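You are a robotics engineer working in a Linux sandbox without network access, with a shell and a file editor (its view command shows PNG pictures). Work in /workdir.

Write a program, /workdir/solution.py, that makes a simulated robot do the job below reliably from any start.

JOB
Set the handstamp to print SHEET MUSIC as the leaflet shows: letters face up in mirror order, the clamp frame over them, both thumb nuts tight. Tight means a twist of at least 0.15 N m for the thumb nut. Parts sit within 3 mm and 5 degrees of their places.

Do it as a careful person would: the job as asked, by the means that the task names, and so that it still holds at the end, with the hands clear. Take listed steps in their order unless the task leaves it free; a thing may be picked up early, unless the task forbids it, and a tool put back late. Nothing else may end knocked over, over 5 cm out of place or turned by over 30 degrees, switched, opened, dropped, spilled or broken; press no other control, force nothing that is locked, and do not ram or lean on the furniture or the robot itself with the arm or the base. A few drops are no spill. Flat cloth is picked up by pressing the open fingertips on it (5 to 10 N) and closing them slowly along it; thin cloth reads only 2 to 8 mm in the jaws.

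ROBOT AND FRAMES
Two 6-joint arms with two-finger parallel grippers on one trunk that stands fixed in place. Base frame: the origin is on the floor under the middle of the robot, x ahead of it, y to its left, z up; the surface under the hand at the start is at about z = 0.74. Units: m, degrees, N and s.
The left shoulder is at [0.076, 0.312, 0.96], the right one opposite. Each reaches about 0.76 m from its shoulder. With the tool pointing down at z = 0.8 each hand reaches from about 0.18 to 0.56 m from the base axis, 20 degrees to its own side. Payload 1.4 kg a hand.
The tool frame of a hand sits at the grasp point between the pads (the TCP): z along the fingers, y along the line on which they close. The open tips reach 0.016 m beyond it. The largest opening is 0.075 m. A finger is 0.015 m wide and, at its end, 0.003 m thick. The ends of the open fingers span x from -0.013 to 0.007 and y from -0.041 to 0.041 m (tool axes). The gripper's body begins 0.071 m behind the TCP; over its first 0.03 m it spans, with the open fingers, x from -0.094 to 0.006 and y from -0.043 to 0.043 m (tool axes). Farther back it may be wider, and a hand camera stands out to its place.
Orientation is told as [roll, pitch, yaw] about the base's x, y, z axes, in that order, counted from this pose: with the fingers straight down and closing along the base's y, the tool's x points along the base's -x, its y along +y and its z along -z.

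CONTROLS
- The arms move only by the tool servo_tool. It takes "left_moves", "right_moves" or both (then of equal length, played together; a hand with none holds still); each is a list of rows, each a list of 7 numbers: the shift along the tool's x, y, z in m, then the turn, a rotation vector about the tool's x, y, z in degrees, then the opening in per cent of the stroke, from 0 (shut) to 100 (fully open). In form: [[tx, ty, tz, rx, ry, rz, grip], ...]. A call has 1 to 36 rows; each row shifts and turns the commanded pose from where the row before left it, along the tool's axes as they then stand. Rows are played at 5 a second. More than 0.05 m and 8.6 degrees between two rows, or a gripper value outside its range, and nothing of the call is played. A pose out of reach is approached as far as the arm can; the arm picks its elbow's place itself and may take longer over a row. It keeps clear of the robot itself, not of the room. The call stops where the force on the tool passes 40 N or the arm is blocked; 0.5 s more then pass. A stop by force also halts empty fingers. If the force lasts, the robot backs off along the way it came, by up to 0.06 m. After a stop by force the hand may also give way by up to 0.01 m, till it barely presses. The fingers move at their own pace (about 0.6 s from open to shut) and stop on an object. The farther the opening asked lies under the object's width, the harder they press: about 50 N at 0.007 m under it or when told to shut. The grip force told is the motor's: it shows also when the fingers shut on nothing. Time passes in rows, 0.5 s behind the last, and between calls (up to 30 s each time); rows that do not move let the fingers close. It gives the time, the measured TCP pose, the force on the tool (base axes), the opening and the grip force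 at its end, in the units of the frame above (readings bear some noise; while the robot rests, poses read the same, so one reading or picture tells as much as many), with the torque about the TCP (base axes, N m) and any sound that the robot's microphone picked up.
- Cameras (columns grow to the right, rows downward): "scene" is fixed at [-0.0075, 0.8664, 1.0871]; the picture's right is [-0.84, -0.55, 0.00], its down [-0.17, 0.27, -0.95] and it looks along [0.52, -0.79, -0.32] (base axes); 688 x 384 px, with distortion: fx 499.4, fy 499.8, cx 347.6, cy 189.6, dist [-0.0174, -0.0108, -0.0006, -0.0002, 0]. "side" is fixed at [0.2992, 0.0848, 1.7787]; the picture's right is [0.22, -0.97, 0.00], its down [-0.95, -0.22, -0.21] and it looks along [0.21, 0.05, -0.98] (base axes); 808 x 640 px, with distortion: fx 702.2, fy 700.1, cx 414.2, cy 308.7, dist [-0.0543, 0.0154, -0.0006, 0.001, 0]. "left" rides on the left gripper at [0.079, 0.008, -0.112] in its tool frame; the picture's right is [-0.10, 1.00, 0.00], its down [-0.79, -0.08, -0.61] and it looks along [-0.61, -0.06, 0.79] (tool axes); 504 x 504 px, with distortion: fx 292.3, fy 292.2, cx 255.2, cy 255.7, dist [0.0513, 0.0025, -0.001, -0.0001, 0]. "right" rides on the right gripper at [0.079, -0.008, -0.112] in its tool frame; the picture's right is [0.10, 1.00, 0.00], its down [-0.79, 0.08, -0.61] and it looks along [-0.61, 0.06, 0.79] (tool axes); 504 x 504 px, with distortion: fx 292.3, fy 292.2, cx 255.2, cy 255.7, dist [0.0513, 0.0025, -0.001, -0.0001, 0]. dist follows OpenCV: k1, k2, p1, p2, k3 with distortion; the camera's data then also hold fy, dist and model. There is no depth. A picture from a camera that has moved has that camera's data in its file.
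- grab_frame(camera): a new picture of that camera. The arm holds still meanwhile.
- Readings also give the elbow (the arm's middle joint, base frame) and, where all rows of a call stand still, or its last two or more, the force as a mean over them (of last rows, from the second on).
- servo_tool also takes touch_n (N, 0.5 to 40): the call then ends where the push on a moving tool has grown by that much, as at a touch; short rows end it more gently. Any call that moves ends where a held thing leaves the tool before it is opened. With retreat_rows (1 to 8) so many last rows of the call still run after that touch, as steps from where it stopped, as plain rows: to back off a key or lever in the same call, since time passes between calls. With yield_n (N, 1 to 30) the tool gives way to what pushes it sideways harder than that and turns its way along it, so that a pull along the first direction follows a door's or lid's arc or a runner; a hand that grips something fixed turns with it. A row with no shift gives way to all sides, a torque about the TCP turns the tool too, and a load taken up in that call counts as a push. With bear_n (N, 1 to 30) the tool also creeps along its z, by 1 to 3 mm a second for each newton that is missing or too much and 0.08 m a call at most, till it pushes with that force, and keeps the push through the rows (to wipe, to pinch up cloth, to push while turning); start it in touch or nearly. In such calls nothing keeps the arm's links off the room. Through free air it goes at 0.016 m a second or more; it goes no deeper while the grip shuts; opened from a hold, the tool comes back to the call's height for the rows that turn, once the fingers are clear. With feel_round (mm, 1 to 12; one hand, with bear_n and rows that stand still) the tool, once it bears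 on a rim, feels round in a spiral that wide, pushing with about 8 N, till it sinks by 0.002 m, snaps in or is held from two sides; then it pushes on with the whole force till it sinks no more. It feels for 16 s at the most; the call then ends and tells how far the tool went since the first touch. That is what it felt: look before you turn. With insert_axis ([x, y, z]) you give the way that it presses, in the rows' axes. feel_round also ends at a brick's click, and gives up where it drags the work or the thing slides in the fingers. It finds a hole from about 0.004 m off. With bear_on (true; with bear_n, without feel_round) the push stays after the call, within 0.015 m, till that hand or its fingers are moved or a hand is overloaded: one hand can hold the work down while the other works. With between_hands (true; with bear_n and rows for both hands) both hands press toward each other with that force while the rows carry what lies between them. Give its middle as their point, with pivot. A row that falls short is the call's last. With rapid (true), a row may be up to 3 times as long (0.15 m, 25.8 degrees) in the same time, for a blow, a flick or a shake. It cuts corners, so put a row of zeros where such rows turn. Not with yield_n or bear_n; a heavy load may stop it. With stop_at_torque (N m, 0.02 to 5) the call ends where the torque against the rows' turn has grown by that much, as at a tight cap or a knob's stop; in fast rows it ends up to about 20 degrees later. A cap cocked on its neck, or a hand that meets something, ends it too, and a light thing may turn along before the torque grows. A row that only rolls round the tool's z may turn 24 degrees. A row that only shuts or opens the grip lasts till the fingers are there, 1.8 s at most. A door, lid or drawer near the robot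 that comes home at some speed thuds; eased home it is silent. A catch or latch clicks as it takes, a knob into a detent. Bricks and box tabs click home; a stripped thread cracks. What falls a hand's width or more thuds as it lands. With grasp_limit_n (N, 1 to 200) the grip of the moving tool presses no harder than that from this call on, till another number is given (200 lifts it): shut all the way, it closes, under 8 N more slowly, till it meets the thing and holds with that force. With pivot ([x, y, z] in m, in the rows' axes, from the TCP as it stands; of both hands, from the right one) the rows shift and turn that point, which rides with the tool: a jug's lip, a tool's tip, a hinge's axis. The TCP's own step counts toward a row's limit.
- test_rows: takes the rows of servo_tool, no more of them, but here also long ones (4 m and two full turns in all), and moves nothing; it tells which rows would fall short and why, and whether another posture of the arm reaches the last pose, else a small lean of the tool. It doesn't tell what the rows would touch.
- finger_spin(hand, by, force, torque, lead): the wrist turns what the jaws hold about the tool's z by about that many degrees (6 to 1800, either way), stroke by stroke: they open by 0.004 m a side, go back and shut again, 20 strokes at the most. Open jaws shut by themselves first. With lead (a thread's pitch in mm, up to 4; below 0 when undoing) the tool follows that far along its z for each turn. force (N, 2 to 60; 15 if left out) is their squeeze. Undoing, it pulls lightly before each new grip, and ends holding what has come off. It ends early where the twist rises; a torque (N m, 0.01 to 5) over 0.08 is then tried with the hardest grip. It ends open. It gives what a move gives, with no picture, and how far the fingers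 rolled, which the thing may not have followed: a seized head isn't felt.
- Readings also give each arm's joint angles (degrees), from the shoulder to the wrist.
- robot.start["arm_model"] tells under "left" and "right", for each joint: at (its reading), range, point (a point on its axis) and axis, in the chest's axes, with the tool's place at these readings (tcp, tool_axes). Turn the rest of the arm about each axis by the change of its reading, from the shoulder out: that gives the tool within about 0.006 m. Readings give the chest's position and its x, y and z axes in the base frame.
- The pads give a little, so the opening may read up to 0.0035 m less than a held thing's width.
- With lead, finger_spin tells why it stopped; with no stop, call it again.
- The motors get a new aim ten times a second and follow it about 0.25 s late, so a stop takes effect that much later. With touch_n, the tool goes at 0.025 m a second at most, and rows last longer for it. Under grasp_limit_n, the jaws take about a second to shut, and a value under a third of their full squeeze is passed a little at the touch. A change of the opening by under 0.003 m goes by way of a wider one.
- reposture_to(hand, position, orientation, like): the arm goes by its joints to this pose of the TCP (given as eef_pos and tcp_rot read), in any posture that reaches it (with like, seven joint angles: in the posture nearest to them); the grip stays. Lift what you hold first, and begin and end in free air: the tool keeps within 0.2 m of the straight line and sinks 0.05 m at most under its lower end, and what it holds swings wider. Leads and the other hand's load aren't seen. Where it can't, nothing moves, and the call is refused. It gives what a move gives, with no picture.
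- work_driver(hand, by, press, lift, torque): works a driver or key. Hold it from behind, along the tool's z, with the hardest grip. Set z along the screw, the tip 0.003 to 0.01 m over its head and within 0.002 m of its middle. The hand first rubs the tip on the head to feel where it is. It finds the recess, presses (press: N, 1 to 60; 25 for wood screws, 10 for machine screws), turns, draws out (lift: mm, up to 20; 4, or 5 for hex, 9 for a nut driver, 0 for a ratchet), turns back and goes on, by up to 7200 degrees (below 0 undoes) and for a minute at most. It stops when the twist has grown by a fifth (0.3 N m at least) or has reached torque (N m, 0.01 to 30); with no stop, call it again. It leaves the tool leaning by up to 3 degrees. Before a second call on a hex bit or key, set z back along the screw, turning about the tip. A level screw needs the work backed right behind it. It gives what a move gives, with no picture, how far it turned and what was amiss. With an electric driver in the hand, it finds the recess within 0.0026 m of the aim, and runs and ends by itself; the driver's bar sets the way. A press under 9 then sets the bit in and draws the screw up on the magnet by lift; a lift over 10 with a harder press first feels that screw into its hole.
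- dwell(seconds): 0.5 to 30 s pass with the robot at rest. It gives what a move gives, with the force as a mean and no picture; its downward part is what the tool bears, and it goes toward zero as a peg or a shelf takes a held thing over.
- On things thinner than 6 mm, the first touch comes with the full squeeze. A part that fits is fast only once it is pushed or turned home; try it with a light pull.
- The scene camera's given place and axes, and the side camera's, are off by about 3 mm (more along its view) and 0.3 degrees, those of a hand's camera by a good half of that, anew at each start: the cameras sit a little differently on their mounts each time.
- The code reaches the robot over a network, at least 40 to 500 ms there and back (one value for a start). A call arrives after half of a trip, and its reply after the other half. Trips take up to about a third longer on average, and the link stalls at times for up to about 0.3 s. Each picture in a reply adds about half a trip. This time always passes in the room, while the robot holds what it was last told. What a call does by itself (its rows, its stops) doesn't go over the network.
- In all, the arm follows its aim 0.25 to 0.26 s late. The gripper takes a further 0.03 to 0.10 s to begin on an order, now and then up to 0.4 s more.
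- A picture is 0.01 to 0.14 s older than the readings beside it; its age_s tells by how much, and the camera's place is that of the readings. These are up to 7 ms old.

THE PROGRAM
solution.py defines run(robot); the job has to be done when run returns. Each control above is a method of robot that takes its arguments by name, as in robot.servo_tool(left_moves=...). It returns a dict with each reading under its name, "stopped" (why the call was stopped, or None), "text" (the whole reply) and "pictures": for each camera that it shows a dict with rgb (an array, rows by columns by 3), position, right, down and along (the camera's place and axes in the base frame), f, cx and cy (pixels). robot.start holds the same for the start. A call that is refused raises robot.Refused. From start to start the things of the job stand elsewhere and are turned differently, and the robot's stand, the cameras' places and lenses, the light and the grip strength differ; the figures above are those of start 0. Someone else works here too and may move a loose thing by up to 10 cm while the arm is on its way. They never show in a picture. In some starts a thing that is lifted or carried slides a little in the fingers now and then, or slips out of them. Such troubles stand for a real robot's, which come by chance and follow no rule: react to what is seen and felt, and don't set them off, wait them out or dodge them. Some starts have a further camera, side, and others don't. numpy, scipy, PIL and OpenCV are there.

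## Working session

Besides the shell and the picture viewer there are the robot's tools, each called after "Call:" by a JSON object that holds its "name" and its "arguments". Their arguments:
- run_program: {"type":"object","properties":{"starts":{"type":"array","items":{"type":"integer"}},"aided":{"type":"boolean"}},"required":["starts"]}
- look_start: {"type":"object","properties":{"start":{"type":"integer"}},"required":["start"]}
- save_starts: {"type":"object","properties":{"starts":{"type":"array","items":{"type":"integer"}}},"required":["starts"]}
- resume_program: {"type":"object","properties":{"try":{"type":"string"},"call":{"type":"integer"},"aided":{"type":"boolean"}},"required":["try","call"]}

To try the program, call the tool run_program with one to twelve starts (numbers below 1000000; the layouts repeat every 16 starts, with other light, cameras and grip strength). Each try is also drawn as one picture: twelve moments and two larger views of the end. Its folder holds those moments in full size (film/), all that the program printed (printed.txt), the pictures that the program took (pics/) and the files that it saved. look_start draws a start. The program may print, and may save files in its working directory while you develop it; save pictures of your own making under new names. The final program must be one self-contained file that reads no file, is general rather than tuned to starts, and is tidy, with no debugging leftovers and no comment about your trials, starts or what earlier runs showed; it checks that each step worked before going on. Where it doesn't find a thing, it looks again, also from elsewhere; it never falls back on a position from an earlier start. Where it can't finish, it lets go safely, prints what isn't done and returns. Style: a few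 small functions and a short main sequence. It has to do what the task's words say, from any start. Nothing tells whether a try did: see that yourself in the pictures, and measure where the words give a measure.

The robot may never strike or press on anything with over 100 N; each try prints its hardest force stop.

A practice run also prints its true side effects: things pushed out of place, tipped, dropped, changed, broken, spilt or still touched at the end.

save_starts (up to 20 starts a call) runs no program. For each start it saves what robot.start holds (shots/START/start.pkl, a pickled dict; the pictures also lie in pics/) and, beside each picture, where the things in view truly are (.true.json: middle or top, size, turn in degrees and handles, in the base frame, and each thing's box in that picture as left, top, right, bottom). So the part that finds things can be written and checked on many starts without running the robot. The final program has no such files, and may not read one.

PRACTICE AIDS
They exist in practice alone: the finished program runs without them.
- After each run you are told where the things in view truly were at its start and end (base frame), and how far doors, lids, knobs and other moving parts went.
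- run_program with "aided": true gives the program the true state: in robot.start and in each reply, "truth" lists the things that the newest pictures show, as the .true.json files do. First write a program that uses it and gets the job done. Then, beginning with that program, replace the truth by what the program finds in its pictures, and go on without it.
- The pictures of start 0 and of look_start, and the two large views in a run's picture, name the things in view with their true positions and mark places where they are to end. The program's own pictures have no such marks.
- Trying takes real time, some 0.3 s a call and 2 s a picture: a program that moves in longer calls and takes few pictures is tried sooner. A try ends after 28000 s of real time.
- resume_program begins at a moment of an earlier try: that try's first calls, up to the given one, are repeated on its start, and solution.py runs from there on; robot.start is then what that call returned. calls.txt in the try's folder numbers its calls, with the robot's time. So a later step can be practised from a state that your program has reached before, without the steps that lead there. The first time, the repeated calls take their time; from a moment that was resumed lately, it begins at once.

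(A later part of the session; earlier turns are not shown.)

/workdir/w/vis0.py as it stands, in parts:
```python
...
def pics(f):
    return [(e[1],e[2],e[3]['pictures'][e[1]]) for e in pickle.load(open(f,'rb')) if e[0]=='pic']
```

```bash
cd /workdir; cat w/kin.py; cat w/ex.py; cat w/vis0.py; cat w/edge0.py; cat w/t9.py
```

```text
import numpy as np
from scipy.spatial.transform import Rotation as Rot
R0=np.diag([-1.,1,-1])
def rpy(r): return Rot.from_euler('xyz',r,degrees=True).as_matrix()@R0
def torpy(R): return Rot.from_matrix(R@R0).as_euler('xyz',degrees=True)
def T(R=np.eye(3),p=(0,0,0)):
    M=np.eye(4); M[:3,:3]=R; M[:3,3]=p; return M
def rot(v): return Rot.from_rotvec(v).as_matrix()
J=[0,1,3,4,5,6]
class Kin:
    def __init__(s,start,h):
        m=start['arm_model'][h]; c=np.array([0,0,0.96])
        s.at=np.array(m['at'])[J]; s.lim=np.array(m['range'])[J]
        s.pt=np.array(m['point'])[J]+c; s.ax=np.array(m['axis'])[J]; s.ax/=np.linalg.norm(s.ax,axis=1)[:,None]
        s.home=T(Rot.from_matrix(np.array(m['tool_axes']).T).as_matrix(),np.array(m['tcp'])+c)
    def fk(s,q,all=False):
        M=np.eye(4); P=[];A=[];Ms=[]
        for p,a,d in zip(s.pt,s.ax,np.radians(np.asarray(q)-s.at)):
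            P.append(M[:3,:3]@p+M[:3,3]); A.append(M[:3,:3]@a)
            R=rot(a*d); M=M@T(R,p-R@p); Ms.append(M)
        M=M@s.home
        return (M,np.array(P),np.array(A)) if all else M
    def ik(s,M,q):
        q=np.array(q,float)
        for it in range(60):
            C,P,A=s.fk(q,True)
            e=np.r_[M[:3,3]-C[:3,3],0.2*Rot.from_matrix(M[:3,:3]@C[:3,:3].T).as_rotvec()]
            if np.linalg.norm(e)<1e-5: break
            Jm=np.vstack([np.cross(A,C[:3,3]-P).T,0.2*A.T])
            d=np.degrees(np.linalg.solve(Jm.T@Jm+1e-5*np.eye(6),Jm.T@e))
            q=np.clip(q+d*min(1,20/np.abs(d).max()),s.lim[:,0],s.lim[:,1])
        return q,np.linalg.norm(e)
import numpy as np, pickle
from kin import *
class X:
    def __init__(s,robot):
        s.robot=robot; s.r=robot.start; s.log=[('start',robot.start)]
        s.k={h:Kin(robot.start,h) for h in('left','right')} if 'arm_model' in robot.start else None
        s.g={'left':100,'right':100}
    def pose(s,h): return T(rpy(s.r[h+'_tcp_rot']),s.r[h+'_eef_pos'])
    def q(s,h): return np.array(s.r[h+'_joint angles'])[J]
    def show(s,h,tag=''):
        r=s.r; print(tag,r['t'],r[h+'_eef_pos'],r[h+'_tcp_rot'],r[h+'_ft_force'],s.q(h),r[h+'_opening'],r['stopped'])
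    def rows(s,h,rows,**kw):
        s.r=s.robot.servo_tool(**{h+'_moves':[[float(v) for v in x] for x in rows]},**kw); s.log.append(('move',h,rows,s.r)); return s.r
    def go(s,h,M,g=None,step=0.03,**kw):
        if g is not None: s.g[h]=g
        A=s.pose(h); Ra=A[:3,:3]; d=M[:3,3]-A[:3,3]
        w=Rot.from_matrix(Ra.T@M[:3,:3]).as_rotvec()
        n=int(max(np.linalg.norm(d)/step,np.degrees(np.linalg.norm(w))/7))+1
        rows=[[*((Ra@rot(w*i/n)).T@d/n),*np.degrees(w/n),s.g[h]] for i in range(n)]
        return s.rows(h,rows,**kw)
    def pic(s,c):
        r=s.robot.grab_frame(camera=c); s.log.append(('pic',c,s.r,r)); return r['pictures'][c]
    def save(s): pickle.dump(s.log,open('log.pkl','wb'))
import sys,pickle,cv2; sys.path.insert(0,'/workdir/w')
from kin import *
np.set_printoptions(precision=2,suppress=True,linewidth=170)
def campose(p):
    R=np.array([p['right'],p['down'],p['along']]).T
    return T(Rot.from_matrix(R).as_matrix(),p['position'])
def proj(p,C,X):
    x=(X-C[:3,3])@C[:3,:3]; u=x[...,:2]/x[...,2:]
    k1,k2,p1,p2,k3=p['dist']; r2=(u**2).sum(-1); a,b=u[...,0],u[...,1]
    s=1+r2*(k1+r2*(k2+r2*k3))
    return np.stack([(a*s+2*p1*a*b+p2*(r2+2*a*a))*p['f']+p['cx'],(b*s+p1*(r2+2*b*b)+2*p2*a*b)*p['fy']+p['cy']],-1)
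def rect(x0,x1,y0,y1,z):
    c=[(x0,y0,z),(x1,y0,z),(x1,y1,z),(x0,y1,z)]; return [(c[i],c[(i+1)%4]) for i in range(4)]
def draw(im,p,C,E,sc=1,col=(0,255,255)):
    for a,b in E:
        X=np.linspace(a,b,12)
        if ((X-C[:3,3])@C[:3,2]).min()<0.02: continue
        u=(proj(p,C,X)+.5)*sc-.5
        if np.abs(u).max()>1e4: continue
        cv2.polylines(im,[np.round(u*16).astype(np.int32)],False,col,1,cv2.LINE_AA,4)
def pics(f):
    return [(e[1],e[2],e[3]['pictures'][e[1]]) for e in pickle.load(open(f,'rb')) if e[0]=='pic']
from vis0 import *
from scipy.optimize import least_squares
def box_edges(lo,hi):
    (a,b,c),(d,e,f)=lo,hi
    return rect(a,d,b,e,c)+rect(a,d,b,e,f)+[((x,y,c),(x,y,f)) for x in(a,d) for y in(b,e)]
def poly(pts,z): return [((*pts[i],z),(*pts[(i+1)%len(pts)],z)) for i in range(len(pts))]
def hidden(X,eye,boxes,eps=3e-4):
    d=eye-X; d=np.where(np.abs(d)<1e-9,1e-9,d); out=np.zeros(len(X),bool)
    for lo,hi in boxes:
        t0=(np.array(lo)+eps-X)/d; t1=(np.array(hi)-eps-X)/d
        tn=np.minimum(t0,t1).max(1); tf=np.maximum(t0,t1).min(1)
        out|=(tn<tf)&(tf>0)&(tn<1)
    return out
def gripmask(h='left'):
    m=np.zeros((504,504),np.uint8)
    cv2.fillPoly(m,[np.array([(0,330),(160,205),(195,205),(200,345),(318,340),(318,195),(355,195),(504,290),(504,504),(0,504)])],1)
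    return m
GM=gripmask()
def search(img,u,n,R):
    s=np.arange(-R-1,R+1.01,0.5); t=n[:,::-1]*[1,-1]
    prof=0
    for k in(-1,0,1):
        U=(u[:,None]+s[None,:,None]*n[:,None]+k*t[:,None]).astype(np.float32)
        prof=prof+cv2.remap(img,U[...,0],U[...,1],cv2.INTER_LINEAR,borderMode=cv2.BORDER_REPLICATE)/3
    g=np.linalg.norm(prof[:,2:]-prof[:,:-2],axis=2); s=s[1:-1]
    pk=(g[:,1:-1]>=g[:,:-2])&(g[:,1:-1]>g[:,2:])
    sc=np.where(pk,np.minimum(g[:,1:-1],25)*np.exp(-.5*(s[1:-1]/R)**2*2),0)
    i=sc.argmax(1)+1; a=np.arange(len(u)); l,c,r=g[a,i-1],g[a,i],g[a,i+1]
    off=s[i]+0.25*(l-r)/np.minimum(l-2*c+r,-1e-6)
    return off,np.where(sc.max(1)>0,c,0)
def prep(p): return cv2.GaussianBlur(p['rgb'].astype(np.float32),(0,0),0.6)
from edge0 import *
import json
st=pickle.load(open('runs/005_start0/log.pkl','rb'))[0][1]; out=pickle.load(open('w/D.pkl','rb'))
def log6(D): return np.r_[np.degrees(Rot.from_matrix(D[:3,:3]).as_rotvec()),D[:3,3]*1000]
def exp6(v): return T(rot(np.radians(v[:3])),v[3:]/1000)
P=pics('runs/005_start0/log.pkl'); Cs=pickle.load(open('w/Cs2.pkl','rb')); M=T(rot([0,0,-np.pi/2]),[0.485,0.15,0.747])
V=[(p,M@C) for (h,r,p),C in zip(P,Cs)]
V=[]
MT={'left':[[-0.0965, -0.7871, -0.6092, 0.0799], [0.9953, -0.0754, -0.0602, 0.0076], [0.0014, -0.6121, 0.7907, -0.1124], [0.0, 0.0, 0.0, 1.0]],'right':[[0.0988, -0.7866, -0.6095, 0.0789], [0.9951, 0.0786, 0.06, -0.0082], [0.0007, -0.6125, 0.7905, -0.1116], [0.0, 0.0, 0.0, 1.0]]}
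VV={'left':[[0.31,0.7,0.2,0.11,1.72,-2.08],[-0.18,-0.02,1.53,-1.72,0.72,-1.43],[0.12,-0.65,-0.31,2.8,-1.97,0.6]],'right':[[-0.29,-0.3,-0.7,-3.24,-1.88,-2.01],[-0.19,-0.11,-1.41,1.81,-0.78,2.95],[-0.8,0.21,-0.29,-19.01,-0.76,2.84]]}
for h,r,p in pics('runs/007_start0/log.pkl'):
    k=Kin(st,h); mt=np.array(MT[h]); mt[:3,:3]=Rot.from_matrix(mt[:3,:3]).as_matrix(); v=np.array(VV[h]); B=T(p=(.06,.3 if h=='left' else -.3,.92))
    q,e=k.ik(campose(p)@np.linalg.inv(mt),np.array(r[h+'_joint angles'])[J])
    V.append((p,B@exp6(v[2])@np.linalg.inv(B)@k.fk(q+v[0])@exp6(v[1])@mt))
pickle.dump(V,open('w/V0.pkl','wb'))
th=[t for t in json.load(open('shots/0/pics/000_side.true.json'))['things'] if 'letter' in t['name'] and t['tilt']==0]
names='fx fy hf by hb px py hp'.split(); d=np.array([9,12,10,9,33,8.5,8.5,35])
def model(d):
    fx,fy,hf,by,hb,px,py,hp=d/1000
    Bx=[((-fx,-fy,0),(fx,fy,hf)),((-fx,-by,hf),(fx,by,hb)),((-px,-py,hb),(px,py,hp))]
    e=box_edges(*Bx[0]); e=[x for i,x in enumerate(e) if i not in(5,7)]
    return np.array(e+box_edges(*Bx[1])[4:]+box_edges(*Bx[2])[4:8]),Bx
E0,Bx=model(d); cnt=np.maximum((np.linalg.norm(E0[:,1]-E0[:,0],axis=1)/0.002).astype(int)-1,1)
idx=np.repeat(np.arange(len(E0)),cnt); fr=np.concatenate([(np.arange(c)+1)/(c+1) for c in cnt])
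def pts(E): return E[idx,0]+(E[idx,1]-E[idx,0])*fr[:,None]
def meas(p,img,C,E,R):
    X=pts(E); D=E[idx,1]-E[idx,0]; D/=np.linalg.norm(D,axis=1)[:,None]
    u=proj(p,C,X); ok=~hidden(X,C[:3,3],Bx,1e-4)
    k=np.nonzero(ok)[0]; t=proj(p,C,X[k]+D[k]*1e-4)-u[k]; t/=np.linalg.norm(t,axis=1)[:,None]; n=t[:,::-1]*[1,-1]
    off,g=search(img,u[k],n,R); gd=g>4
    return k[gd],(u[k]+n*off[:,None])[gd],n[gd],np.minimum(g[gd]/15,1)
O=[]
for p,C in V:
    for t in th:
        Mb=T(rot([0,0,np.radians(t['yaw'])]),[*t['centre'][:2],t['foot_top_z'][0]]); Cb=np.linalg.inv(Mb)@C
        u=proj(p,Cb,np.array([[0,0,0],[0,0,.037]])); dist=np.linalg.norm(Cb[:3,3])
        if dist<0.25 and (-Cb[:3,3]@Cb[:3,2])>0.6*dist and u.min()>25 and u.max()<480 and not GM[u[:,1].astype(int),u[:,0].astype(int)].any():
            img=prep(p)
            for R in(6,4,3,2,2):
                kk,q,n,w=meas(p,img,Cb,E0,R); X=pts(E0)[kk]
                s=least_squares(lambda z:np.r_[((proj(p,np.linalg.inv(T(rot(z[:3]),z[3:]))@Cb,X)-q)*n).sum(1)*w,z[:3]*[300,300,50],z[3:]*[200,200,3000]],np.zeros(6),loss='cauchy',f_scale=R/4); Cb=np.linalg.inv(T(rot(s.x[:3]),s.x[3:]))@Cb
            O.append([t['name'][7],p,img,Cb,dist]); print(t['name'][7],round(dist,2),log6(np.linalg.inv(Mb)@C@np.linalg.inv(Cb)),np.median(abs(s.fun)).round(2))
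O.sort(key=lambda o:o[4])
for it in range(3):
    E,Bx=model(d); U=O[:24]; Ms=[meas(o[1],o[2],o[3],E,1.5) for o in U]
    def res(v):
        X=pts(model(d+v[:8])[0]); return np.r_[np.concatenate([((proj(o[1],np.linalg.inv(exp6(z))@o[3],X[k])-q)*n).sum(1)*w for o,(k,q,n,w),z in zip(U,Ms,v[8:].reshape(-1,6))]),(v[8:].reshape(-1,6)*[3,3,.1,.1,.1,2]).ravel()]
    s=least_squares(res,np.zeros(8+6*len(U)),loss='cauchy',f_scale=.4); d=d+s.x[:8]
    for o,z in zip(U,s.x[8:].reshape(-1,6)): o[3]=np.linalg.inv(exp6(z))@o[3]
    print(dict(zip(names,d.round(2).tolist())))
ims=[]
for o in O[:12]:
    p=o[1]; u=proj(p,o[3],np.array([0,0,.018])); hh=int(8/o[4]); S=340/(2*hh)
    im=cv2.resize(p['rgb'],None,fx=S,fy=S,interpolation=cv2.INTER_CUBIC)[:,:,::-1].copy()
    X=pts(E); X=X[~hidden(X,o[3][:3,3],Bx,1e-4)]
    for a in (proj(p,o[3],X)+.5)*S-.5: cv2.circle(im,tuple(np.round(a).astype(int).tolist()),1,(255,0,0),-1)
    im=cv2.getRectSubPix(im,(340,340),tuple((u*S).tolist())); cv2.putText(im,o[0]+(' +y' if o[3][1,3]>0 else ' -y'),(5,20),0,.7,(0,255,255),2); ims.append(im)
cv2.imwrite('w/a.png',np.vstack([np.hstack(ims[i:i+4]) for i in(0,4,8)]))
```

View /workdir/start0/pics/000_side.png

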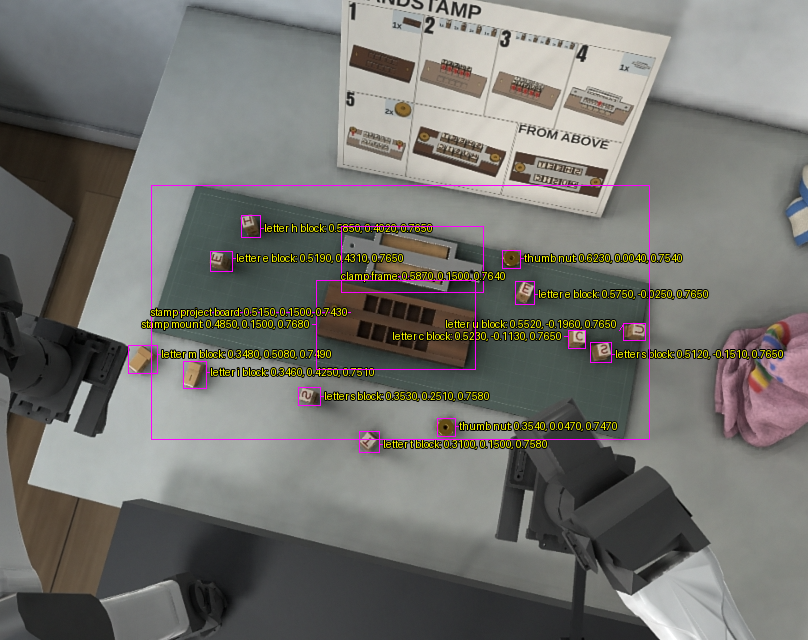

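View /workdir/start0/pics/000_scene.png

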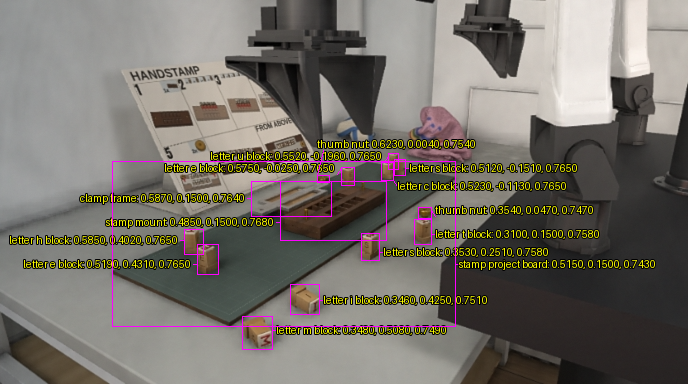

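```bash
cd /workdir; cat w/summ2.py; python3 w/summ2.py 0 1 2 3 4 5 6 7 8 9 10 11 12 13 14 15; cat w/m.py w/crop.py
```

```text
import pickle,json,glob,numpy as np,sys
for i in sys.argv[1:]:
    s=pickle.load(open(f'shots/{i}/start.pkl','rb'))
    P=s['pictures']
    print('==',i,list(P), 'L',s['left_eef_pos'],'R',s['right_eef_pos'], P['side']['position'],P['scene']['position'],P['left']['f'],P['left']['cx'],P['left']['rgb'].shape, P['left']['dist'])
    th={}
    for f in glob.glob(f'shots/{i}/pics/*.true.json'):
        for t in json.load(open(f))['things']:
            th[(t['name'],tuple(t.get('centre',t.get('top',[]))))]=t
    o=[]
    for k,t in sorted(th.items()):
        if 'size' not in t: continue
        if t['name'] in('frame rest','clamp frame'): continue
        n=t['name'].replace('letter ','').replace(' block','')
        o.append(f"{n} {t['centre'][0]},{t['centre'][1]},{t['centre'][2]} y{t['yaw']:.0f}"+(f" TILT{t['tilt']}" if t['tilt'] else ''))
    print('    ',' | '.join(o))
== 0 ['scene', 'right', 'left', 'side'] L [0.2571, 0.4717, 0.9954] R [0.2617, -0.0826, 1.0095] [0.2992 0.0848 1.7787] [-0.0075  0.8664  1.0871] 292.3 255.2 (504, 504, 3) [ 0.0513  0.0025 -0.001  -0.0001  0.    ]
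     c 0.523,-0.113,0.765 y100 | e 0.519,0.431,0.765 y-180 | e 0.575,-0.025,0.765 y79 | h 0.585,0.402,0.765 y119 | i 0.346,0.425,0.751 y83 TILT97 | m 0.348,0.508,0.749 y7 TILT90 | s 0.353,0.251,0.758 y176 | s 0.512,-0.151,0.765 y113 | t 0.31,0.15,0.758 y62 | u 0.552,-0.196,0.765 y3 | stamp mount 0.485,0.15,0.768 y-90 | stamp project board 0.515,0.15,0.743 y-90 | thumb nut 0.354,0.047,0.747 y-29 | thumb nut 0.623,0.004,0.754 y38
== 1 ['scene', 'right', 'left', 'side'] L [0.2928, 0.4136, 0.9662] R [0.2873, -0.1703, 0.9921] [ 0.3065 -0.1938  1.7956] [-0.0172 -0.6819  1.2776] 292.3 255.2 (504, 504, 3) [ 0.0513  0.0025 -0.001  -0.0001  0.    ]
     c 0.501,-0.146,0.765 y-35 | e 0.378,-0.035,0.758 y10 | e 0.707,-0.005,0.758 y106 | h 0.524,0.247,0.765 y-23 | i 0.371,0.194,0.758 y88 | m 0.396,0.277,0.758 y-44 | s 0.342,0.037,0.758 y118 | s 0.648,-0.316,0.765 y-177 | t 0.623,0.335,0.765 y88 | u 0.574,-0.258,0.765 y118 | stamp mount 0.535,0.0,0.768 y-90 | stamp project board 0.565,0.0,0.743 y-90 | thumb nut 0.507,-0.355,0.754 y75 | thumb nut 0.517,0.366,0.751 y-169 TILT48
== 2 ['scene', 'right', 'left', 'side'] L [0.316, 0.1052, 0.9693] R [0.3115, -0.2413, 0.9689] [ 0.1239 -0.037   2.0888] [-0.045   1.1312  1.2718] 292.3 255.2 (504, 504, 3) [ 0.0513  0.0025 -0.001  -0.0001  0.    ]
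     c 0.606,-0.247,0.765 y-76 | e 0.373,0.084,0.758 y72 | e 0.409,-0.203,0.765 y135 | h 0.415,0.326,0.765 y65 | i 0.483,0.363,0.765 y-107 | m 0.69,0.269,0.749 y144 TILT90 | s 0.518,-0.231,0.765 y91 | s 0.582,-0.159,0.765 y156 | t 0.287,0.144,0.758 y-145 | u 0.472,-0.177,0.765 y75 | stamp mount 0.485,0.05,0.768 y-90 | stamp project board 0.515,0.05,0.743 y-90 | thumb nut 0.537,0.398,0.754 y-104 | thumb nut 0.575,-0.101,0.754 y-136
== 3 ['scene', 'right', 'left', 'side'] L [0.3073, 0.1293, 0.9694] R [0.3039, -0.1366, 0.9964] [0.531  0.5356 2.0551] [0.0892 0.8869 1.1325] 292.3 255.2 (504, 504, 3) [ 0.0513  0.0025 -0.001  -0.0001  0.    ]
     c 0.385,0.064,0.758 y-177 | e 0.28,0.245,0.758 y156 | e 0.628,-0.095,0.765 y25 | h 0.452,0.444,0.765 y63 | i 0.343,0.361,0.758 y161 | m 0.409,0.182,0.765 y59 | s 0.535,-0.057,0.765 y-102 | s 0.574,-0.231,0.765 y-141 | t 0.432,0.382,0.765 y172 | u 0.521,-0.259,0.765 y-176 | stamp mount 0.485,0.1,0.768 y-90 | stamp project board 0.515,0.1,0.743 y-90 | thumb nut 0.235,-0.203,0.747 y-84 | thumb nut 0.562,0.241,0.754 y115
== 4 ['scene', 'right', 'left', 'side'] L [0.2764, 0.189, 1.0258] R [0.2967, -0.408, 0.9884] [0.6283 0.3113 1.8471] [0.3994 0.9612 1.3096] 292.3 255.2 (504, 504, 3) [ 0.0513  0.0025 -0.001  -0.0001  0.    ]
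     c 0.642,-0.016,0.765 y75 | e 0.404,0.325,0.758 y-9 | e 0.451,-0.147,0.765 y89 | h 0.456,0.359,0.765 y-54 | i 0.459,0.188,0.765 y-170 | m 0.476,0.55,0.765 y-69 | s 0.401,0.038,0.758 y23 | s 0.504,-0.206,0.758 y-153 | t 0.667,0.466,0.765 y-23 | u 0.386,0.217,0.758 y-83 | stamp mount 0.535,0.2,0.768 y-90 | thumb nut 0.436,0.486,0.75 y90 TILT41 | thumb nut 0.696,0.019,0.748 y-42 TILT7
== 5 ['scene', 'right', 'left', 'side'] L [0.3081, 0.382, 0.9669] R [0.2592, -0.296, 0.9688] [0.1982 0.1763 1.796 ] [0.1474 0.8513 1.121 ] 292.3 255.2 (504, 504, 3) [ 0.0513  0.0025 -0.001  -0.0001  0.    ]
     c 0.461,-0.353,0.765 y63 | e 0.372,-0.083,0.758 y-146 | e 0.584,-0.273,0.765 y57 | h 0.306,0.209,0.758 y162 | i 0.421,0.271,0.765 y164 | m 0.671,0.064,0.758 y30 | s 0.34,0.058,0.758 y-79 | s 0.406,-0.359,0.765 y116 | t 0.61,0.299,0.765 y-25 | u 0.44,-0.216,0.765 y-13 | stamp mount 0.485,0.0,0.768 y-90 | thumb nut 0.399,0.039,0.754 y45 | thumb nut 0.564,0.222,0.754 y-52
== 6 ['scene', 'right', 'left', 'side'] L [0.2404, 0.492, 0.9682] R [0.3139, -0.1097, 0.9694] [ 0.3278 -0.1956  1.7953] [0.8033 0.9376 1.1828] 292.3 255.2 (504, 504, 3) [ 0.0513  0.0025 -0.001  -0.0001  0.    ]
     c 0.403,0.134,0.751 y-100 TILT97 | e 0.447,-0.17,0.765 y80 | e 0.521,0.283,0.765 y76 | h 0.563,0.348,0.765 y55 | i 0.683,0.359,0.765 y27 | m 0.711,0.316,0.758 y-95 | s 0.466,0.037,0.765 y-5 | s 0.484,-0.291,0.749 y-173 TILT90 | t 0.616,0.502,0.749 y-48 TILT90 | u 0.577,-0.218,0.765 y14 | stamp mount 0.535,0.1,0.768 y-90 | stamp project board 0.565,0.1,0.743 y-90 | thumb nut 0.59,0.256,0.754 y85 | thumb nut 0.725,0.128,0.747 y103
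== 7 ['scene', 'right', 'left', 'side'] L [0.2961, 0.3419, 1.005] R [0.3061, -0.3799, 0.967] [-0.063   0.1082  2.1816] [0.2448 1.023  1.1834] 292.3 255.2 (504, 504, 3) [ 0.0513  0.0025 -0.001  -0.0001  0.    ]
     c 0.315,0.151,0.758 y-51 | e 0.392,0.538,0.758 y136 | e 0.625,-0.051,0.765 y15 | h 0.587,0.389,0.765 y174 | i 0.684,0.389,0.749 y-158 TILT90 | m 0.328,0.451,0.758 y-23 | s 0.364,-0.066,0.758 y151 | s 0.607,-0.14,0.765 y-145 | t 0.508,0.316,0.765 y145 | u 0.486,-0.018,0.765 y20 | stamp mount 0.485,0.15,0.768 y-90 | thumb nut 0.413,0.184,0.754 y-25 | thumb nut 0.617,0.306,0.754 y169
== 8 ['scene', 'right', 'left', 'side'] L [0.2834, 0.4378, 0.9676] R [0.3475, -0.1856, 0.9687] [0.2912 0.2241 1.7884] [0.4792 0.9173 1.1331] 292.3 255.2 (504, 504, 3) [ 0.0513  0.0025 -0.001  -0.0001  0.    ]
     c 0.449,-0.221,0.765 y11 | e 0.472,0.297,0.765 y32 | e 0.71,-0.009,0.758 y-56 | h 0.495,0.198,0.765 y58 | i 0.605,0.267,0.765 y174 | m 0.584,0.403,0.765 y60 | s 0.384,0.129,0.758 y20 | s 0.517,-0.336,0.749 y-78 TILT90 | t 0.659,0.345,0.765 y7 | u 0.712,0.076,0.758 y133 | stamp mount 0.535,0.05,0.768 y-90 | stamp project board 0.565,0.05,0.743 y-90 | thumb nut 0.439,0.239,0.751 y113 TILT50 | thumb nut 0.554,-0.307,0.754 y-4
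== 9 ['scene', 'right', 'left', 'side'] L [0.2874, 0.4234, 0.9659] R [0.3339, -0.2544, 0.969] [0.2084 0.2582 1.7651] [0.3528 0.9415 1.1189] 292.3 255.2 (504, 504, 3) [ 0.0513  0.0025 -0.001  -0.0001  0.    ]
     c 0.412,-0.234,0.765 y-93 | e 0.422,-0.089,0.765 y-122 | e 0.619,0.191,0.765 y45 | h 0.36,0.342,0.758 y66 | i 0.476,0.274,0.765 y-18 | m 0.527,0.448,0.749 y97 TILT90 | s 0.492,-0.288,0.765 y-137 | s 0.586,-0.278,0.765 y-161 | t 0.516,0.278,0.765 y125 | u 0.671,-0.212,0.758 y-88 | stamp mount 0.485,0.05,0.768 y-90 | stamp project board 0.515,0.05,0.743 y-90 | thumb nut 0.401,0.118,0.754 y-151 | thumb nut 0.543,-0.097,0.754 y123
== 10 ['scene', 'right', 'left', 'side'] L [0.2802, 0.4373, 0.9958] R [0.3644, -0.2103, 0.9689] [0.2633 0.3085 1.7979] [0.2535 1.0105 1.0761] 292.3 255.2 (504, 504, 3) [ 0.0513  0.0025 -0.001  -0.0001  0.    ]
     c 0.473,-0.253,0.758 y-39 | e 0.351,0.126,0.758 y-27 | e 0.41,-0.199,0.765 y100 | h 0.683,0.357,0.751 y65 TILT97 | i 0.423,0.419,0.765 y-57 | m 0.305,0.309,0.758 y-72 | s 0.382,0.033,0.758 y170 | s 0.448,-0.061,0.765 y13 | t 0.41,0.486,0.765 y46 | u 0.55,-0.176,0.765 y-116 | stamp mount 0.485,0.15,0.768 y-90 | stamp project board 0.515,0.15,0.743 y-90 | thumb nut 0.407,-0.112,0.754 y-133 | thumb nut 0.48,0.53,0.747 y-167
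== 11 ['scene', 'right', 'left', 'side'] L [0.2982, 0.402, 0.9688] R [0.3192, -0.2319, 0.9693] [0.2809 0.1909 1.7786] [-0.0762 -0.7121  1.1454] 292.3 255.2 (504, 504, 3) [ 0.0513  0.0025 -0.001  -0.0001  0.    ]
     c 0.373,-0.308,0.749 y-100 TILT90 | e 0.331,-0.028,0.758 y98 | e 0.452,0.198,0.765 y7 | h 0.668,0.209,0.758 y-22 | i 0.457,0.25,0.765 y-108 | m 0.673,0.126,0.749 y52 TILT90 | s 0.475,-0.408,0.765 y-132 | s 0.509,-0.307,0.765 y-20 | t 0.574,0.15,0.765 y-158 | u 0.661,-0.211,0.758 y-54 | stamp mount 0.485,-0.05,0.768 y-90 | stamp project board 0.515,-0.05,0.743 y-90 | thumb nut 0.397,-0.002,0.754 y110 | thumb nut 0.405,-0.172,0.754 y-72
== 12 ['scene', 'right', 'left', 'side'] L [0.2949, 0.4098, 0.9935] R [0.2942, -0.2634, 1.0212] [0.2282 0.1995 1.8015] [0.0314 1.1199 1.3732] 292.3 255.2 (504, 504, 3) [ 0.0513  0.0025 -0.001  -0.0001  0.    ]
     c 0.455,-0.384,0.758 y145 | e 0.421,-0.095,0.749 y-52 TILT90 | e 0.446,0.338,0.765 y18 | h 0.57,0.348,0.765 y-79 | i 0.437,0.388,0.758 y102 | m 0.63,0.259,0.765 y169 | s 0.402,0.096,0.751 y117 TILT97 | s 0.485,-0.26,0.765 y-176 | t 0.41,0.221,0.751 y-71 TILT97 | u 0.388,-0.326,0.758 y-29 | stamp mount 0.535,0.0,0.768 y-90 | thumb nut 0.596,0.178,0.754 y83 | thumb nut 0.715,-0.107,0.747 y-106
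== 13 ['scene', 'right', 'left', 'side'] L [0.3196, 0.0976, 0.9716] R [0.3132, -0.1168, 0.9693] [ 0.6301 -0.0852  2.0975] [-0.1445  1.131   1.1998] 292.3 255.2 (504, 504, 3) [ 0.0513  0.0025 -0.001  -0.0001  0.    ]
     c 0.547,-0.244,0.765 y69 | e 0.363,0.07,0.749 y-8 TILT90 | e 0.67,-0.167,0.758 y105 | h 0.495,0.431,0.765 y-142 | i 0.463,0.369,0.765 y22 | m 0.623,0.253,0.765 y180 | s 0.461,-0.118,0.765 y-61 | s 0.589,-0.076,0.765 y-139 | t 0.305,0.424,0.758 y-53 | u 0.332,0.073,0.758 y-27 | stamp mount 0.485,0.1,0.768 y-90 | stamp project board 0.515,0.1,0.743 y-90 | thumb nut 0.338,0.261,0.747 y1 | thumb nut 0.643,-0.047,0.748 y-80 TILT8
== 14 ['scene', 'right', 'left', 'side'] L [0.2815, 0.4409, 0.968] R [0.293, -0.1567, 1.0225] [0.2794 0.1353 1.7938] [0.7277 0.9036 1.2343] 292.3 255.2 (504, 504, 3) [ 0.0513  0.0025 -0.001  -0.0001  0.    ]
     c 0.469,-0.222,0.765 y-62 | e 0.417,-0.016,0.758 y-42 | e 0.522,-0.122,0.765 y-126 | h 0.486,0.477,0.749 y-160 TILT90 | i 0.416,0.104,0.758 y156 | m 0.45,0.325,0.765 y69 | s 0.396,-0.066,0.758 y177 | s 0.629,-0.241,0.765 y-108 | t 0.721,0.216,0.758 y146 | u 0.608,-0.057,0.765 y154 | stamp mount 0.535,0.1,0.768 y-90 | thumb nut 0.325,-0.055,0.747 y-173 | thumb nut 0.695,0.379,0.75 y-14 TILT34
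== 15 ['scene', 'right', 'left', 'side'] L [0.3473, 0.1882, 0.9695] R [0.3089, -0.1255, 0.9692] [ 0.1747 -0.1828  2.0683] [-0.1072  0.7423  1.1363] 292.3 255.2 (504, 504, 3) [ 0.0513  0.0025 -0.001  -0.0001  0.    ]
     c 0.406,0.097,0.765 y166 | e 0.338,0.238,0.758 y-92 | e 0.673,-0.075,0.758 y-116 | h 0.478,0.446,0.765 y69 | i 0.341,0.114,0.758 y82 | m 0.349,0.32,0.758 y132 | s 0.396,0.025,0.765 y150 | s 0.611,-0.113,0.765 y-49 | t 0.673,0.123,0.758 y-55 | u 0.495,-0.238,0.765 y147 | stamp mount 0.485,0.1,0.768 y-90 | stamp project board 0.515,0.1,0.743 y-90 | thumb nut 0.286,0.004,0.747 y-112 | thumb nut 0.365,0.387,0.747 y68
import sys,cv2,numpy as np
# usage: m.py out ncol scale files...
out=sys.argv[1]; nc=int(sys.argv[2]); sc=float(sys.argv[3])
ims=[]
for f in sys.argv[4:]:
    im=cv2.resize(cv2.imread(f),None,fx=sc,fy=sc,interpolation=cv2.INTER_CUBIC if sc>1 else cv2.INTER_AREA)
    cv2.putText(im,f.split('/')[-1],(5,15),0,0.5,(0,255,255),1); ims.append(im)
H=max(i.shape[0] for i in ims);W=max(i.shape[1] for i in ims)
ims=[cv2.copyMakeBorder(i,0,H-i.shape[0],0,W-i.shape[1],0) for i in ims]
while len(ims)%nc: ims.append(ims[0]*0)
cv2.imwrite(out,np.vstack([np.hstack(ims[i:i+nc]) for i in range(0,len(ims),nc)]))
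import sys,cv2,numpy as np
# usage: crop.py out ncol outsize  file:x:y:half ...
out=sys.argv[1]; nc=int(sys.argv[2]); S=int(sys.argv[3]); ims=[]
for a in sys.argv[4:]:
    f,x,y,h=a.split(':'); x,y,h=int(x),int(y),int(h)
    im=cv2.copyMakeBorder(cv2.imread(f),h,h,h,h,0)[y:y+2*h,x:x+2*h]
    ims.append(cv2.resize(im,(S,S),interpolation=cv2.INTER_CUBIC))
while len(ims)%nc: ims.append(ims[0]*0)
cv2.imwrite(out,np.vstack([np.hstack(ims[i:i+nc]) for i in range(0,len(ims),nc)]))
```

```bash
cd /workdir; python3 w/m.py w/a.png 8 0.4 $(for i in $(seq 0 31); do echo shots/$i/pics/000_$([ $((i%2)) = 0 ] && echo left || echo right).png; done); python3 - <<'E'
import pickle,numpy as np
s=pickle.load(open('shots/3/start.pkl','rb'))
print(s.keys()); print(s['arm_model']['left']['range'], s['arm_model']['right']['range'])
for i in range(0,32,3):
    s=pickle.load(open(f'shots/{i}/start.pkl','rb')); print(s['chest position'],s['chest axes'])
E
```

```text
dict_keys(['stopped', 'text', 't', 'left_eef_pos', 'left_tcp_rot', 'left_ft_force', 'left_moment', 'left_opening', 'left_grasp_force', 'left_joint angles', 'left_elbow', 'right_eef_pos', 'right_tcp_rot', 'right_ft_force', 'right_moment', 'right_opening', 'right_grasp_force', 'right_joint angles', 'right_elbow', 'chest position', 'chest axes', 'pictures', 'arm_model'])
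[[-148.0, 173.0], [-88.0, 118.0], [0.0, 0.0], [2.0, 175.0], [-88.0, 88.0], [2.0, 178.0], [-118.0, 118.0]] [[-148.0, 173.0], [-88.0, 118.0], [0.0, 0.0], [2.0, 175.0], [-88.0, 88.0], [2.0, 178.0], [-118.0, 118.0]]
[-0.0, 0.0002, 0.96] [[1.0, -0.0004, 0.0], [0.0004, 1.0, 0.0], [0.0, 0.0, 1.0]]
[0.0, 0.0, 0.9599] [[1.0, -0.0004, 0.0], [0.0004, 1.0, 0.0], [0.0, 0.0, 1.0]]
[0.0001, 0.0001, 0.9601] [[1.0, -0.0004, 0.0], [0.0004, 1.0, 0.0], [0.0, 0.0, 1.0]]
[-0.0001, -0.0001, 0.96] [[1.0, -0.0004, 0.0], [0.0004, 1.0, 0.0], [0.0, 0.0, 1.0]]
[0.0001, 0.0001, 0.9601] [[1.0, -0.0004, 0.0], [0.0004, 1.0, 0.0], [0.0, 0.0, 1.0]]
[0.0001, -0.0001, 0.9601] [[1.0, -0.0004, 0.0], [0.0004, 1.0, 0.0], [0.0, 0.0, 1.0]]
[-0.0, 0.0001, 0.96] [[1.0, -0.0004, 0.0], [0.0004, 1.0, 0.0], [0.0, 0.0, 1.0]]
[0.0002, 0.0002, 0.96] [[1.0, -0.0004, 0.0], [0.0004, 1.0, 0.0], [0.0, 0.0, 1.0]]
[0.0001, 0.0001, 0.9599] [[1.0, -0.0004, 0.0], [0.0004, 1.0, 0.0], [0.0, 0.0, 1.0]]
[-0.0001, -0.0001, 0.9601] [[1.0, -0.0004, 0.0], [0.0004, 1.0, 0.0], [0.0, 0.0, 1.0]]
[-0.0003, -0.0001, 0.9599] [[1.0, -0.0004, 0.0], [0.0004, 1.0, 0.0], [0.0, 0.0, 1.0]]
```

View /workdir/w/a.png

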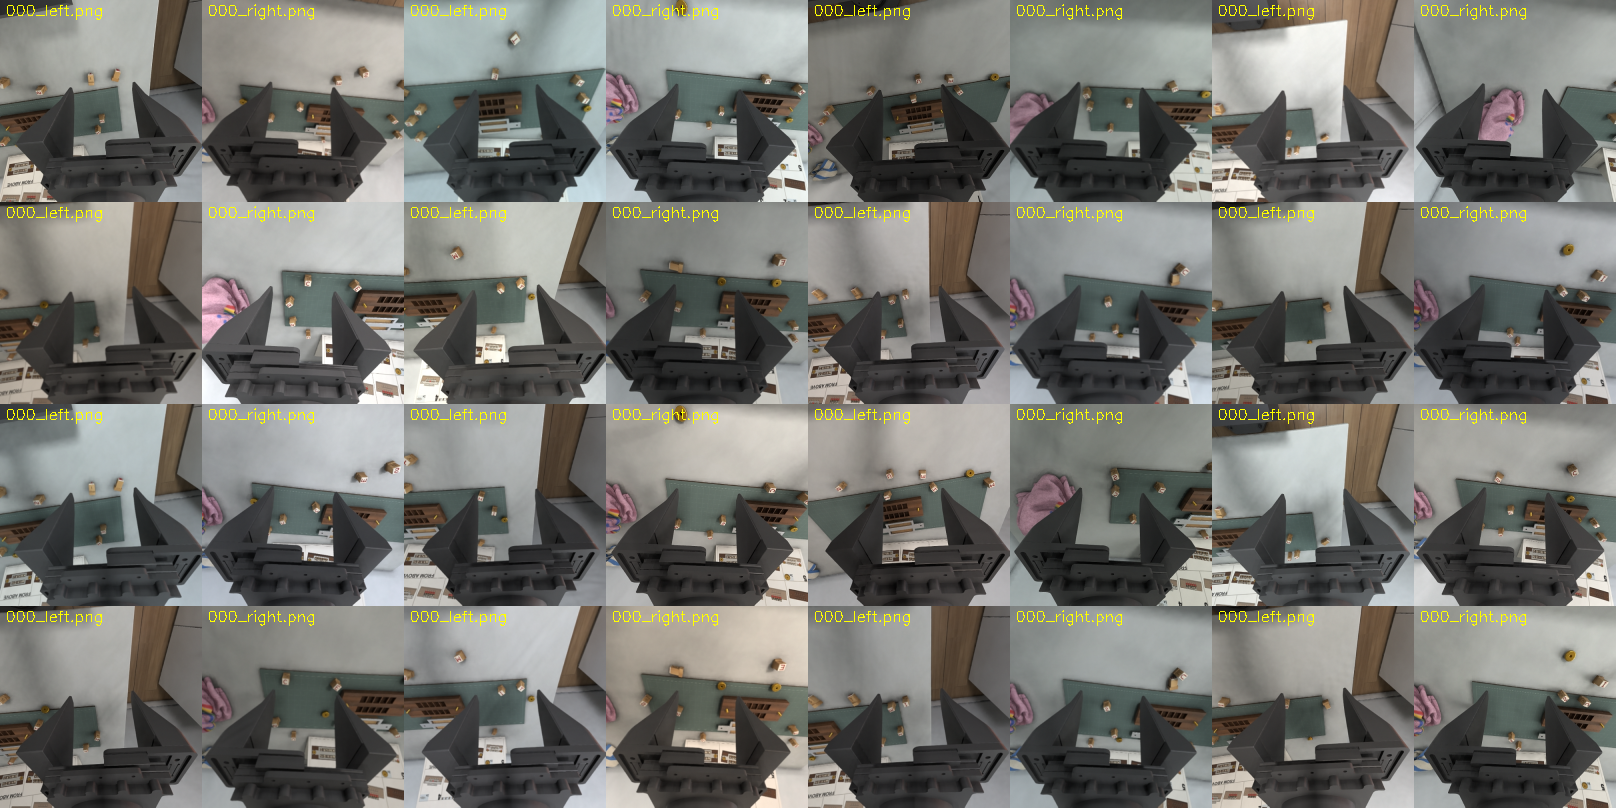

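```bash
cd /workdir; cat > w/t12.py <<'E'
from vis0 import *
import json
def lc(v): v=np.asarray(v,float)+1; return np.log(v[...,[0,2]]/v[...,[1]])
D=[]
for i in range(32):
    s=pickle.load(open(f'shots/{i}/start.pkl','rb'))
    for h in('left','right'):
        im=s['pictures'][h]['rgb']; g=im[390:470,170:340].reshape(-1,3).mean(0)
        t=np.median(im[20:120,150:300].reshape(-1,3),0)
        D.append([*g,*t,*lc(g),*(lc(t)-lc(g))])
D=np.array(D); np.set_printoptions(precision=3)
print(D[::6]); print(np.percentile(D[:,6:],[0,5,50,95,100],axis=0))
for f in('005_start0','007_start0','008_start1'):
  for h,r,p in pics(f'runs/{f}/log.pkl')[::5]:
    im=p['rgb']; g=im[390:470,170:340].reshape(-1,3).mean(0); print(f,h,g.round(1),lc(g),np.percentile(im[:200,:,1],[50,90]))
E
cd /workdir; PYTHONPATH=w python3 w/t12.py
```

```text
Traceback (most recent call last):
  File "/workdir/w/t12.py", line 1, in <module>
    from vis0 import *
  File "/workdir/w/vis0.py", line 1, in <module>
    import sys,pickle,cv2; sys.path.insert(0,'/workdir/w')
    ^^^^^^^^^^^^^^^^^^^^^
ModuleNotFoundError: No module named 'cv2'
```

```bash
cd /workdir; ls runs/007_start0/pics | head -50 | tr '\n' ' '; python3 w/m.py w/a.png 4 0.8 $(ls runs/007_start0/pics/*left.png | sed -n '2p;4p;6p;8p') $(ls runs/005_start0/pics/*left.png | sed -n '2p;6p;10p;16p')
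```

```text
000_left.json 000_left.png 000_right.json 000_right.png 000_scene.json 000_scene.png 000_side.json 000_side.png 005_left.json 005_left.png 008_left.json 008_left.png 012_left.json 012_left.png 017_left.json 017_left.png 021_left.json 021_left.png 024_left.json 024_left.png 030_left.json 030_left.png 034_left.json 034_left.png 037_left.json 037_left.png 043_left.json 043_left.png 047_left.json 047_left.png 050_left.json 050_left.png 056_left.json 056_left.png 060_left.json 060_left.png 063_left.json 063_left.png 068_left.json 068_left.png 072_left.json 072_left.png 076_left.json 076_left.png 082_right.json 082_right.png 086_right.json 086_right.png 089_right.json 089_right.png 
```

View /workdir/w/a.png

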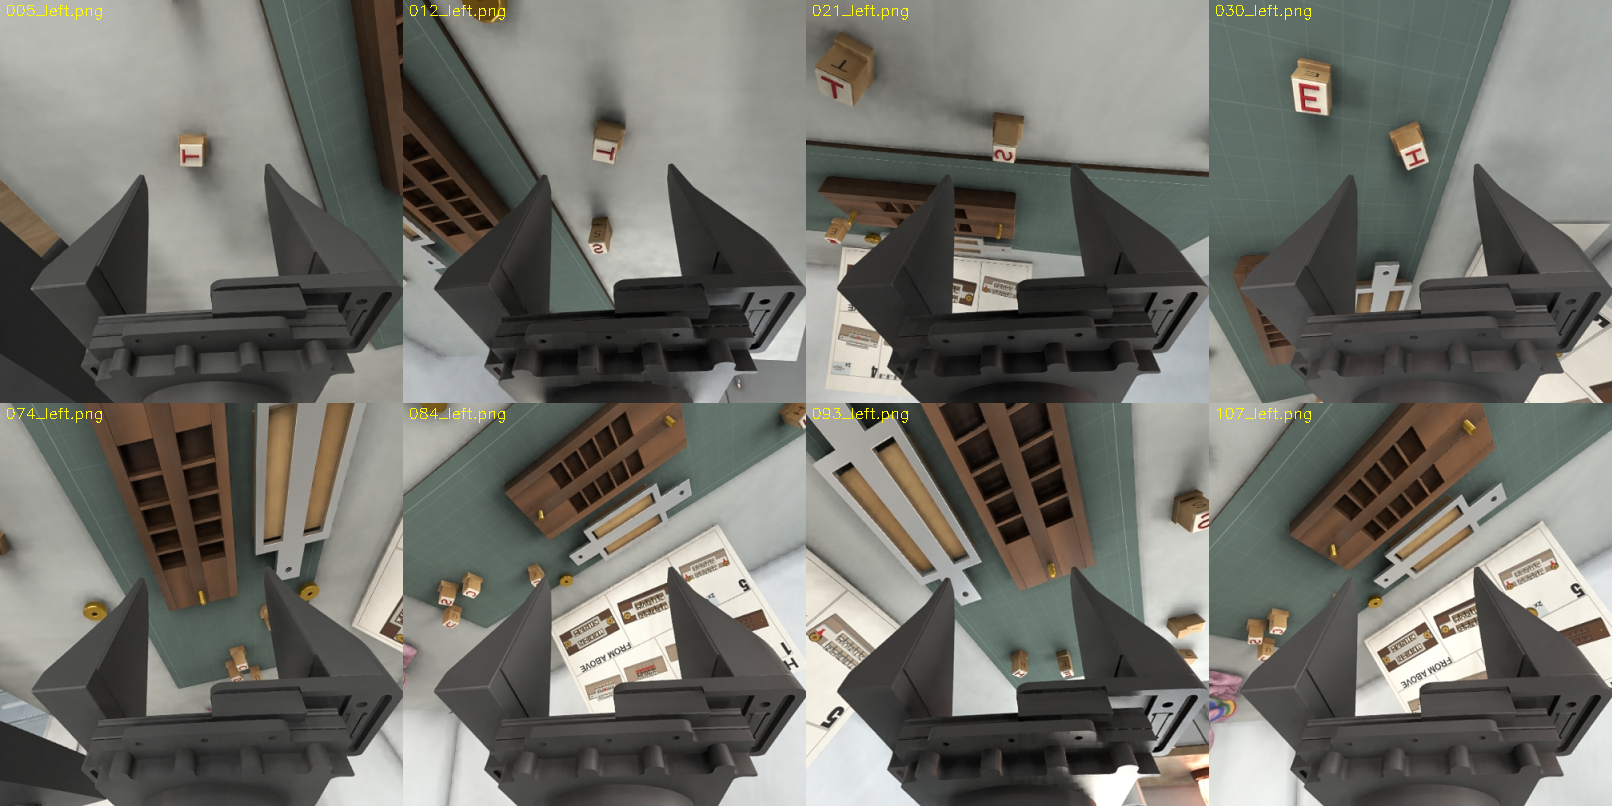

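```bash
cd /workdir; python3 w/t12.py
```

```text
[[ 52.958  52.614  51.865 181.    184.    178.      0.006  -0.014  -0.023  -0.019]
 [ 48.487  48.118  48.723 205.    208.    206.      0.007   0.012  -0.022  -0.022]
 [ 70.598  69.382  69.282 194.    195.    190.      0.017  -0.001  -0.022  -0.024]
 [ 54.162  51.236  50.908 192.    186.    181.      0.055  -0.006  -0.023  -0.021]
 [ 52.506  50.499  50.811 181.    178.    175.      0.038   0.006  -0.022  -0.023]
 [ 29.018  30.456  32.269 133.    140.    143.     -0.047   0.056  -0.004  -0.035]
 [ 45.579  45.613  46.6   175.    178.    178.     -0.001   0.021  -0.016  -0.021]
 [ 52.836  49.351  46.155 168.    162.    150.      0.067  -0.066  -0.031  -0.011]
 [ 47.272  46.168  45.781 172.    171.    167.      0.023  -0.008  -0.017  -0.015]
 [ 48.456  49.673  49.478 147.    152.    147.     -0.024  -0.004  -0.009  -0.029]
 [ 57.829  55.821  54.496 177.    174.    168.      0.035  -0.024  -0.018  -0.011]]
[[-0.085 -0.091 -0.036 -0.036]
 [-0.047 -0.061 -0.032 -0.029]
 [ 0.011 -0.006 -0.017 -0.021]
 [ 0.07   0.04  -0.004 -0.008]
 [ 0.083  0.059  0.001  0.001]]
005_start0 left [59.4 59.3 58.2] [ 0.002 -0.018] [101. 163.]
005_start0 left [53.1 51.8 50.3] [ 0.024 -0.029] [ 93. 163.]
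005_start0 left [51.7 50.5 48.7] [ 0.024 -0.035] [141. 249.]
005_start0 left [52.7 51.3 49.8] [ 0.026 -0.029] [ 87. 170.]
005_start0 left [71.  70.8 69.3] [ 0.002 -0.021] [140. 200.]
005_start0 right [62.  57.5 52.6] [ 0.074 -0.087] [ 72. 117.]
005_start0 right [70.4 65.6 60.6] [ 0.069 -0.078] [ 92. 159.]
005_start0 right [75.6 70.5 65.1] [ 0.069 -0.078] [ 96. 165.]
005_start0 right [69.8 65.2 60.2] [ 0.068 -0.078] [ 86. 159.]
007_start0 left [61.4 61.1 59.5] [ 0.004 -0.026] [158. 183.]
007_start0 left [25.5 25.3 24.3] [ 0.009 -0.036] [137. 160.]
007_start0 left [49.5 49.  48.1] [ 0.01  -0.018] [183. 214.]
007_start0 left [32.  31.5 30.7] [ 0.016 -0.026] [ 99. 177.]
007_start0 right [49.3 46.  42.3] [ 0.068 -0.081] [135. 146.]
007_start0 right [62.3 57.9 52.9] [ 0.071 -0.089] [ 91. 138.]
007_start0 right [39.8 37.3 34.1] [ 0.064 -0.086] [ 78. 134.]
008_start1 left [43.  40.7 39.7] [ 0.054 -0.023] [166. 190.]
008_start1 left [45.9 43.6 42.5] [ 0.051 -0.024] [145. 188.]
008_start1 right [44.9 43.  41.8] [ 0.041 -0.028] [142. 159.]
```

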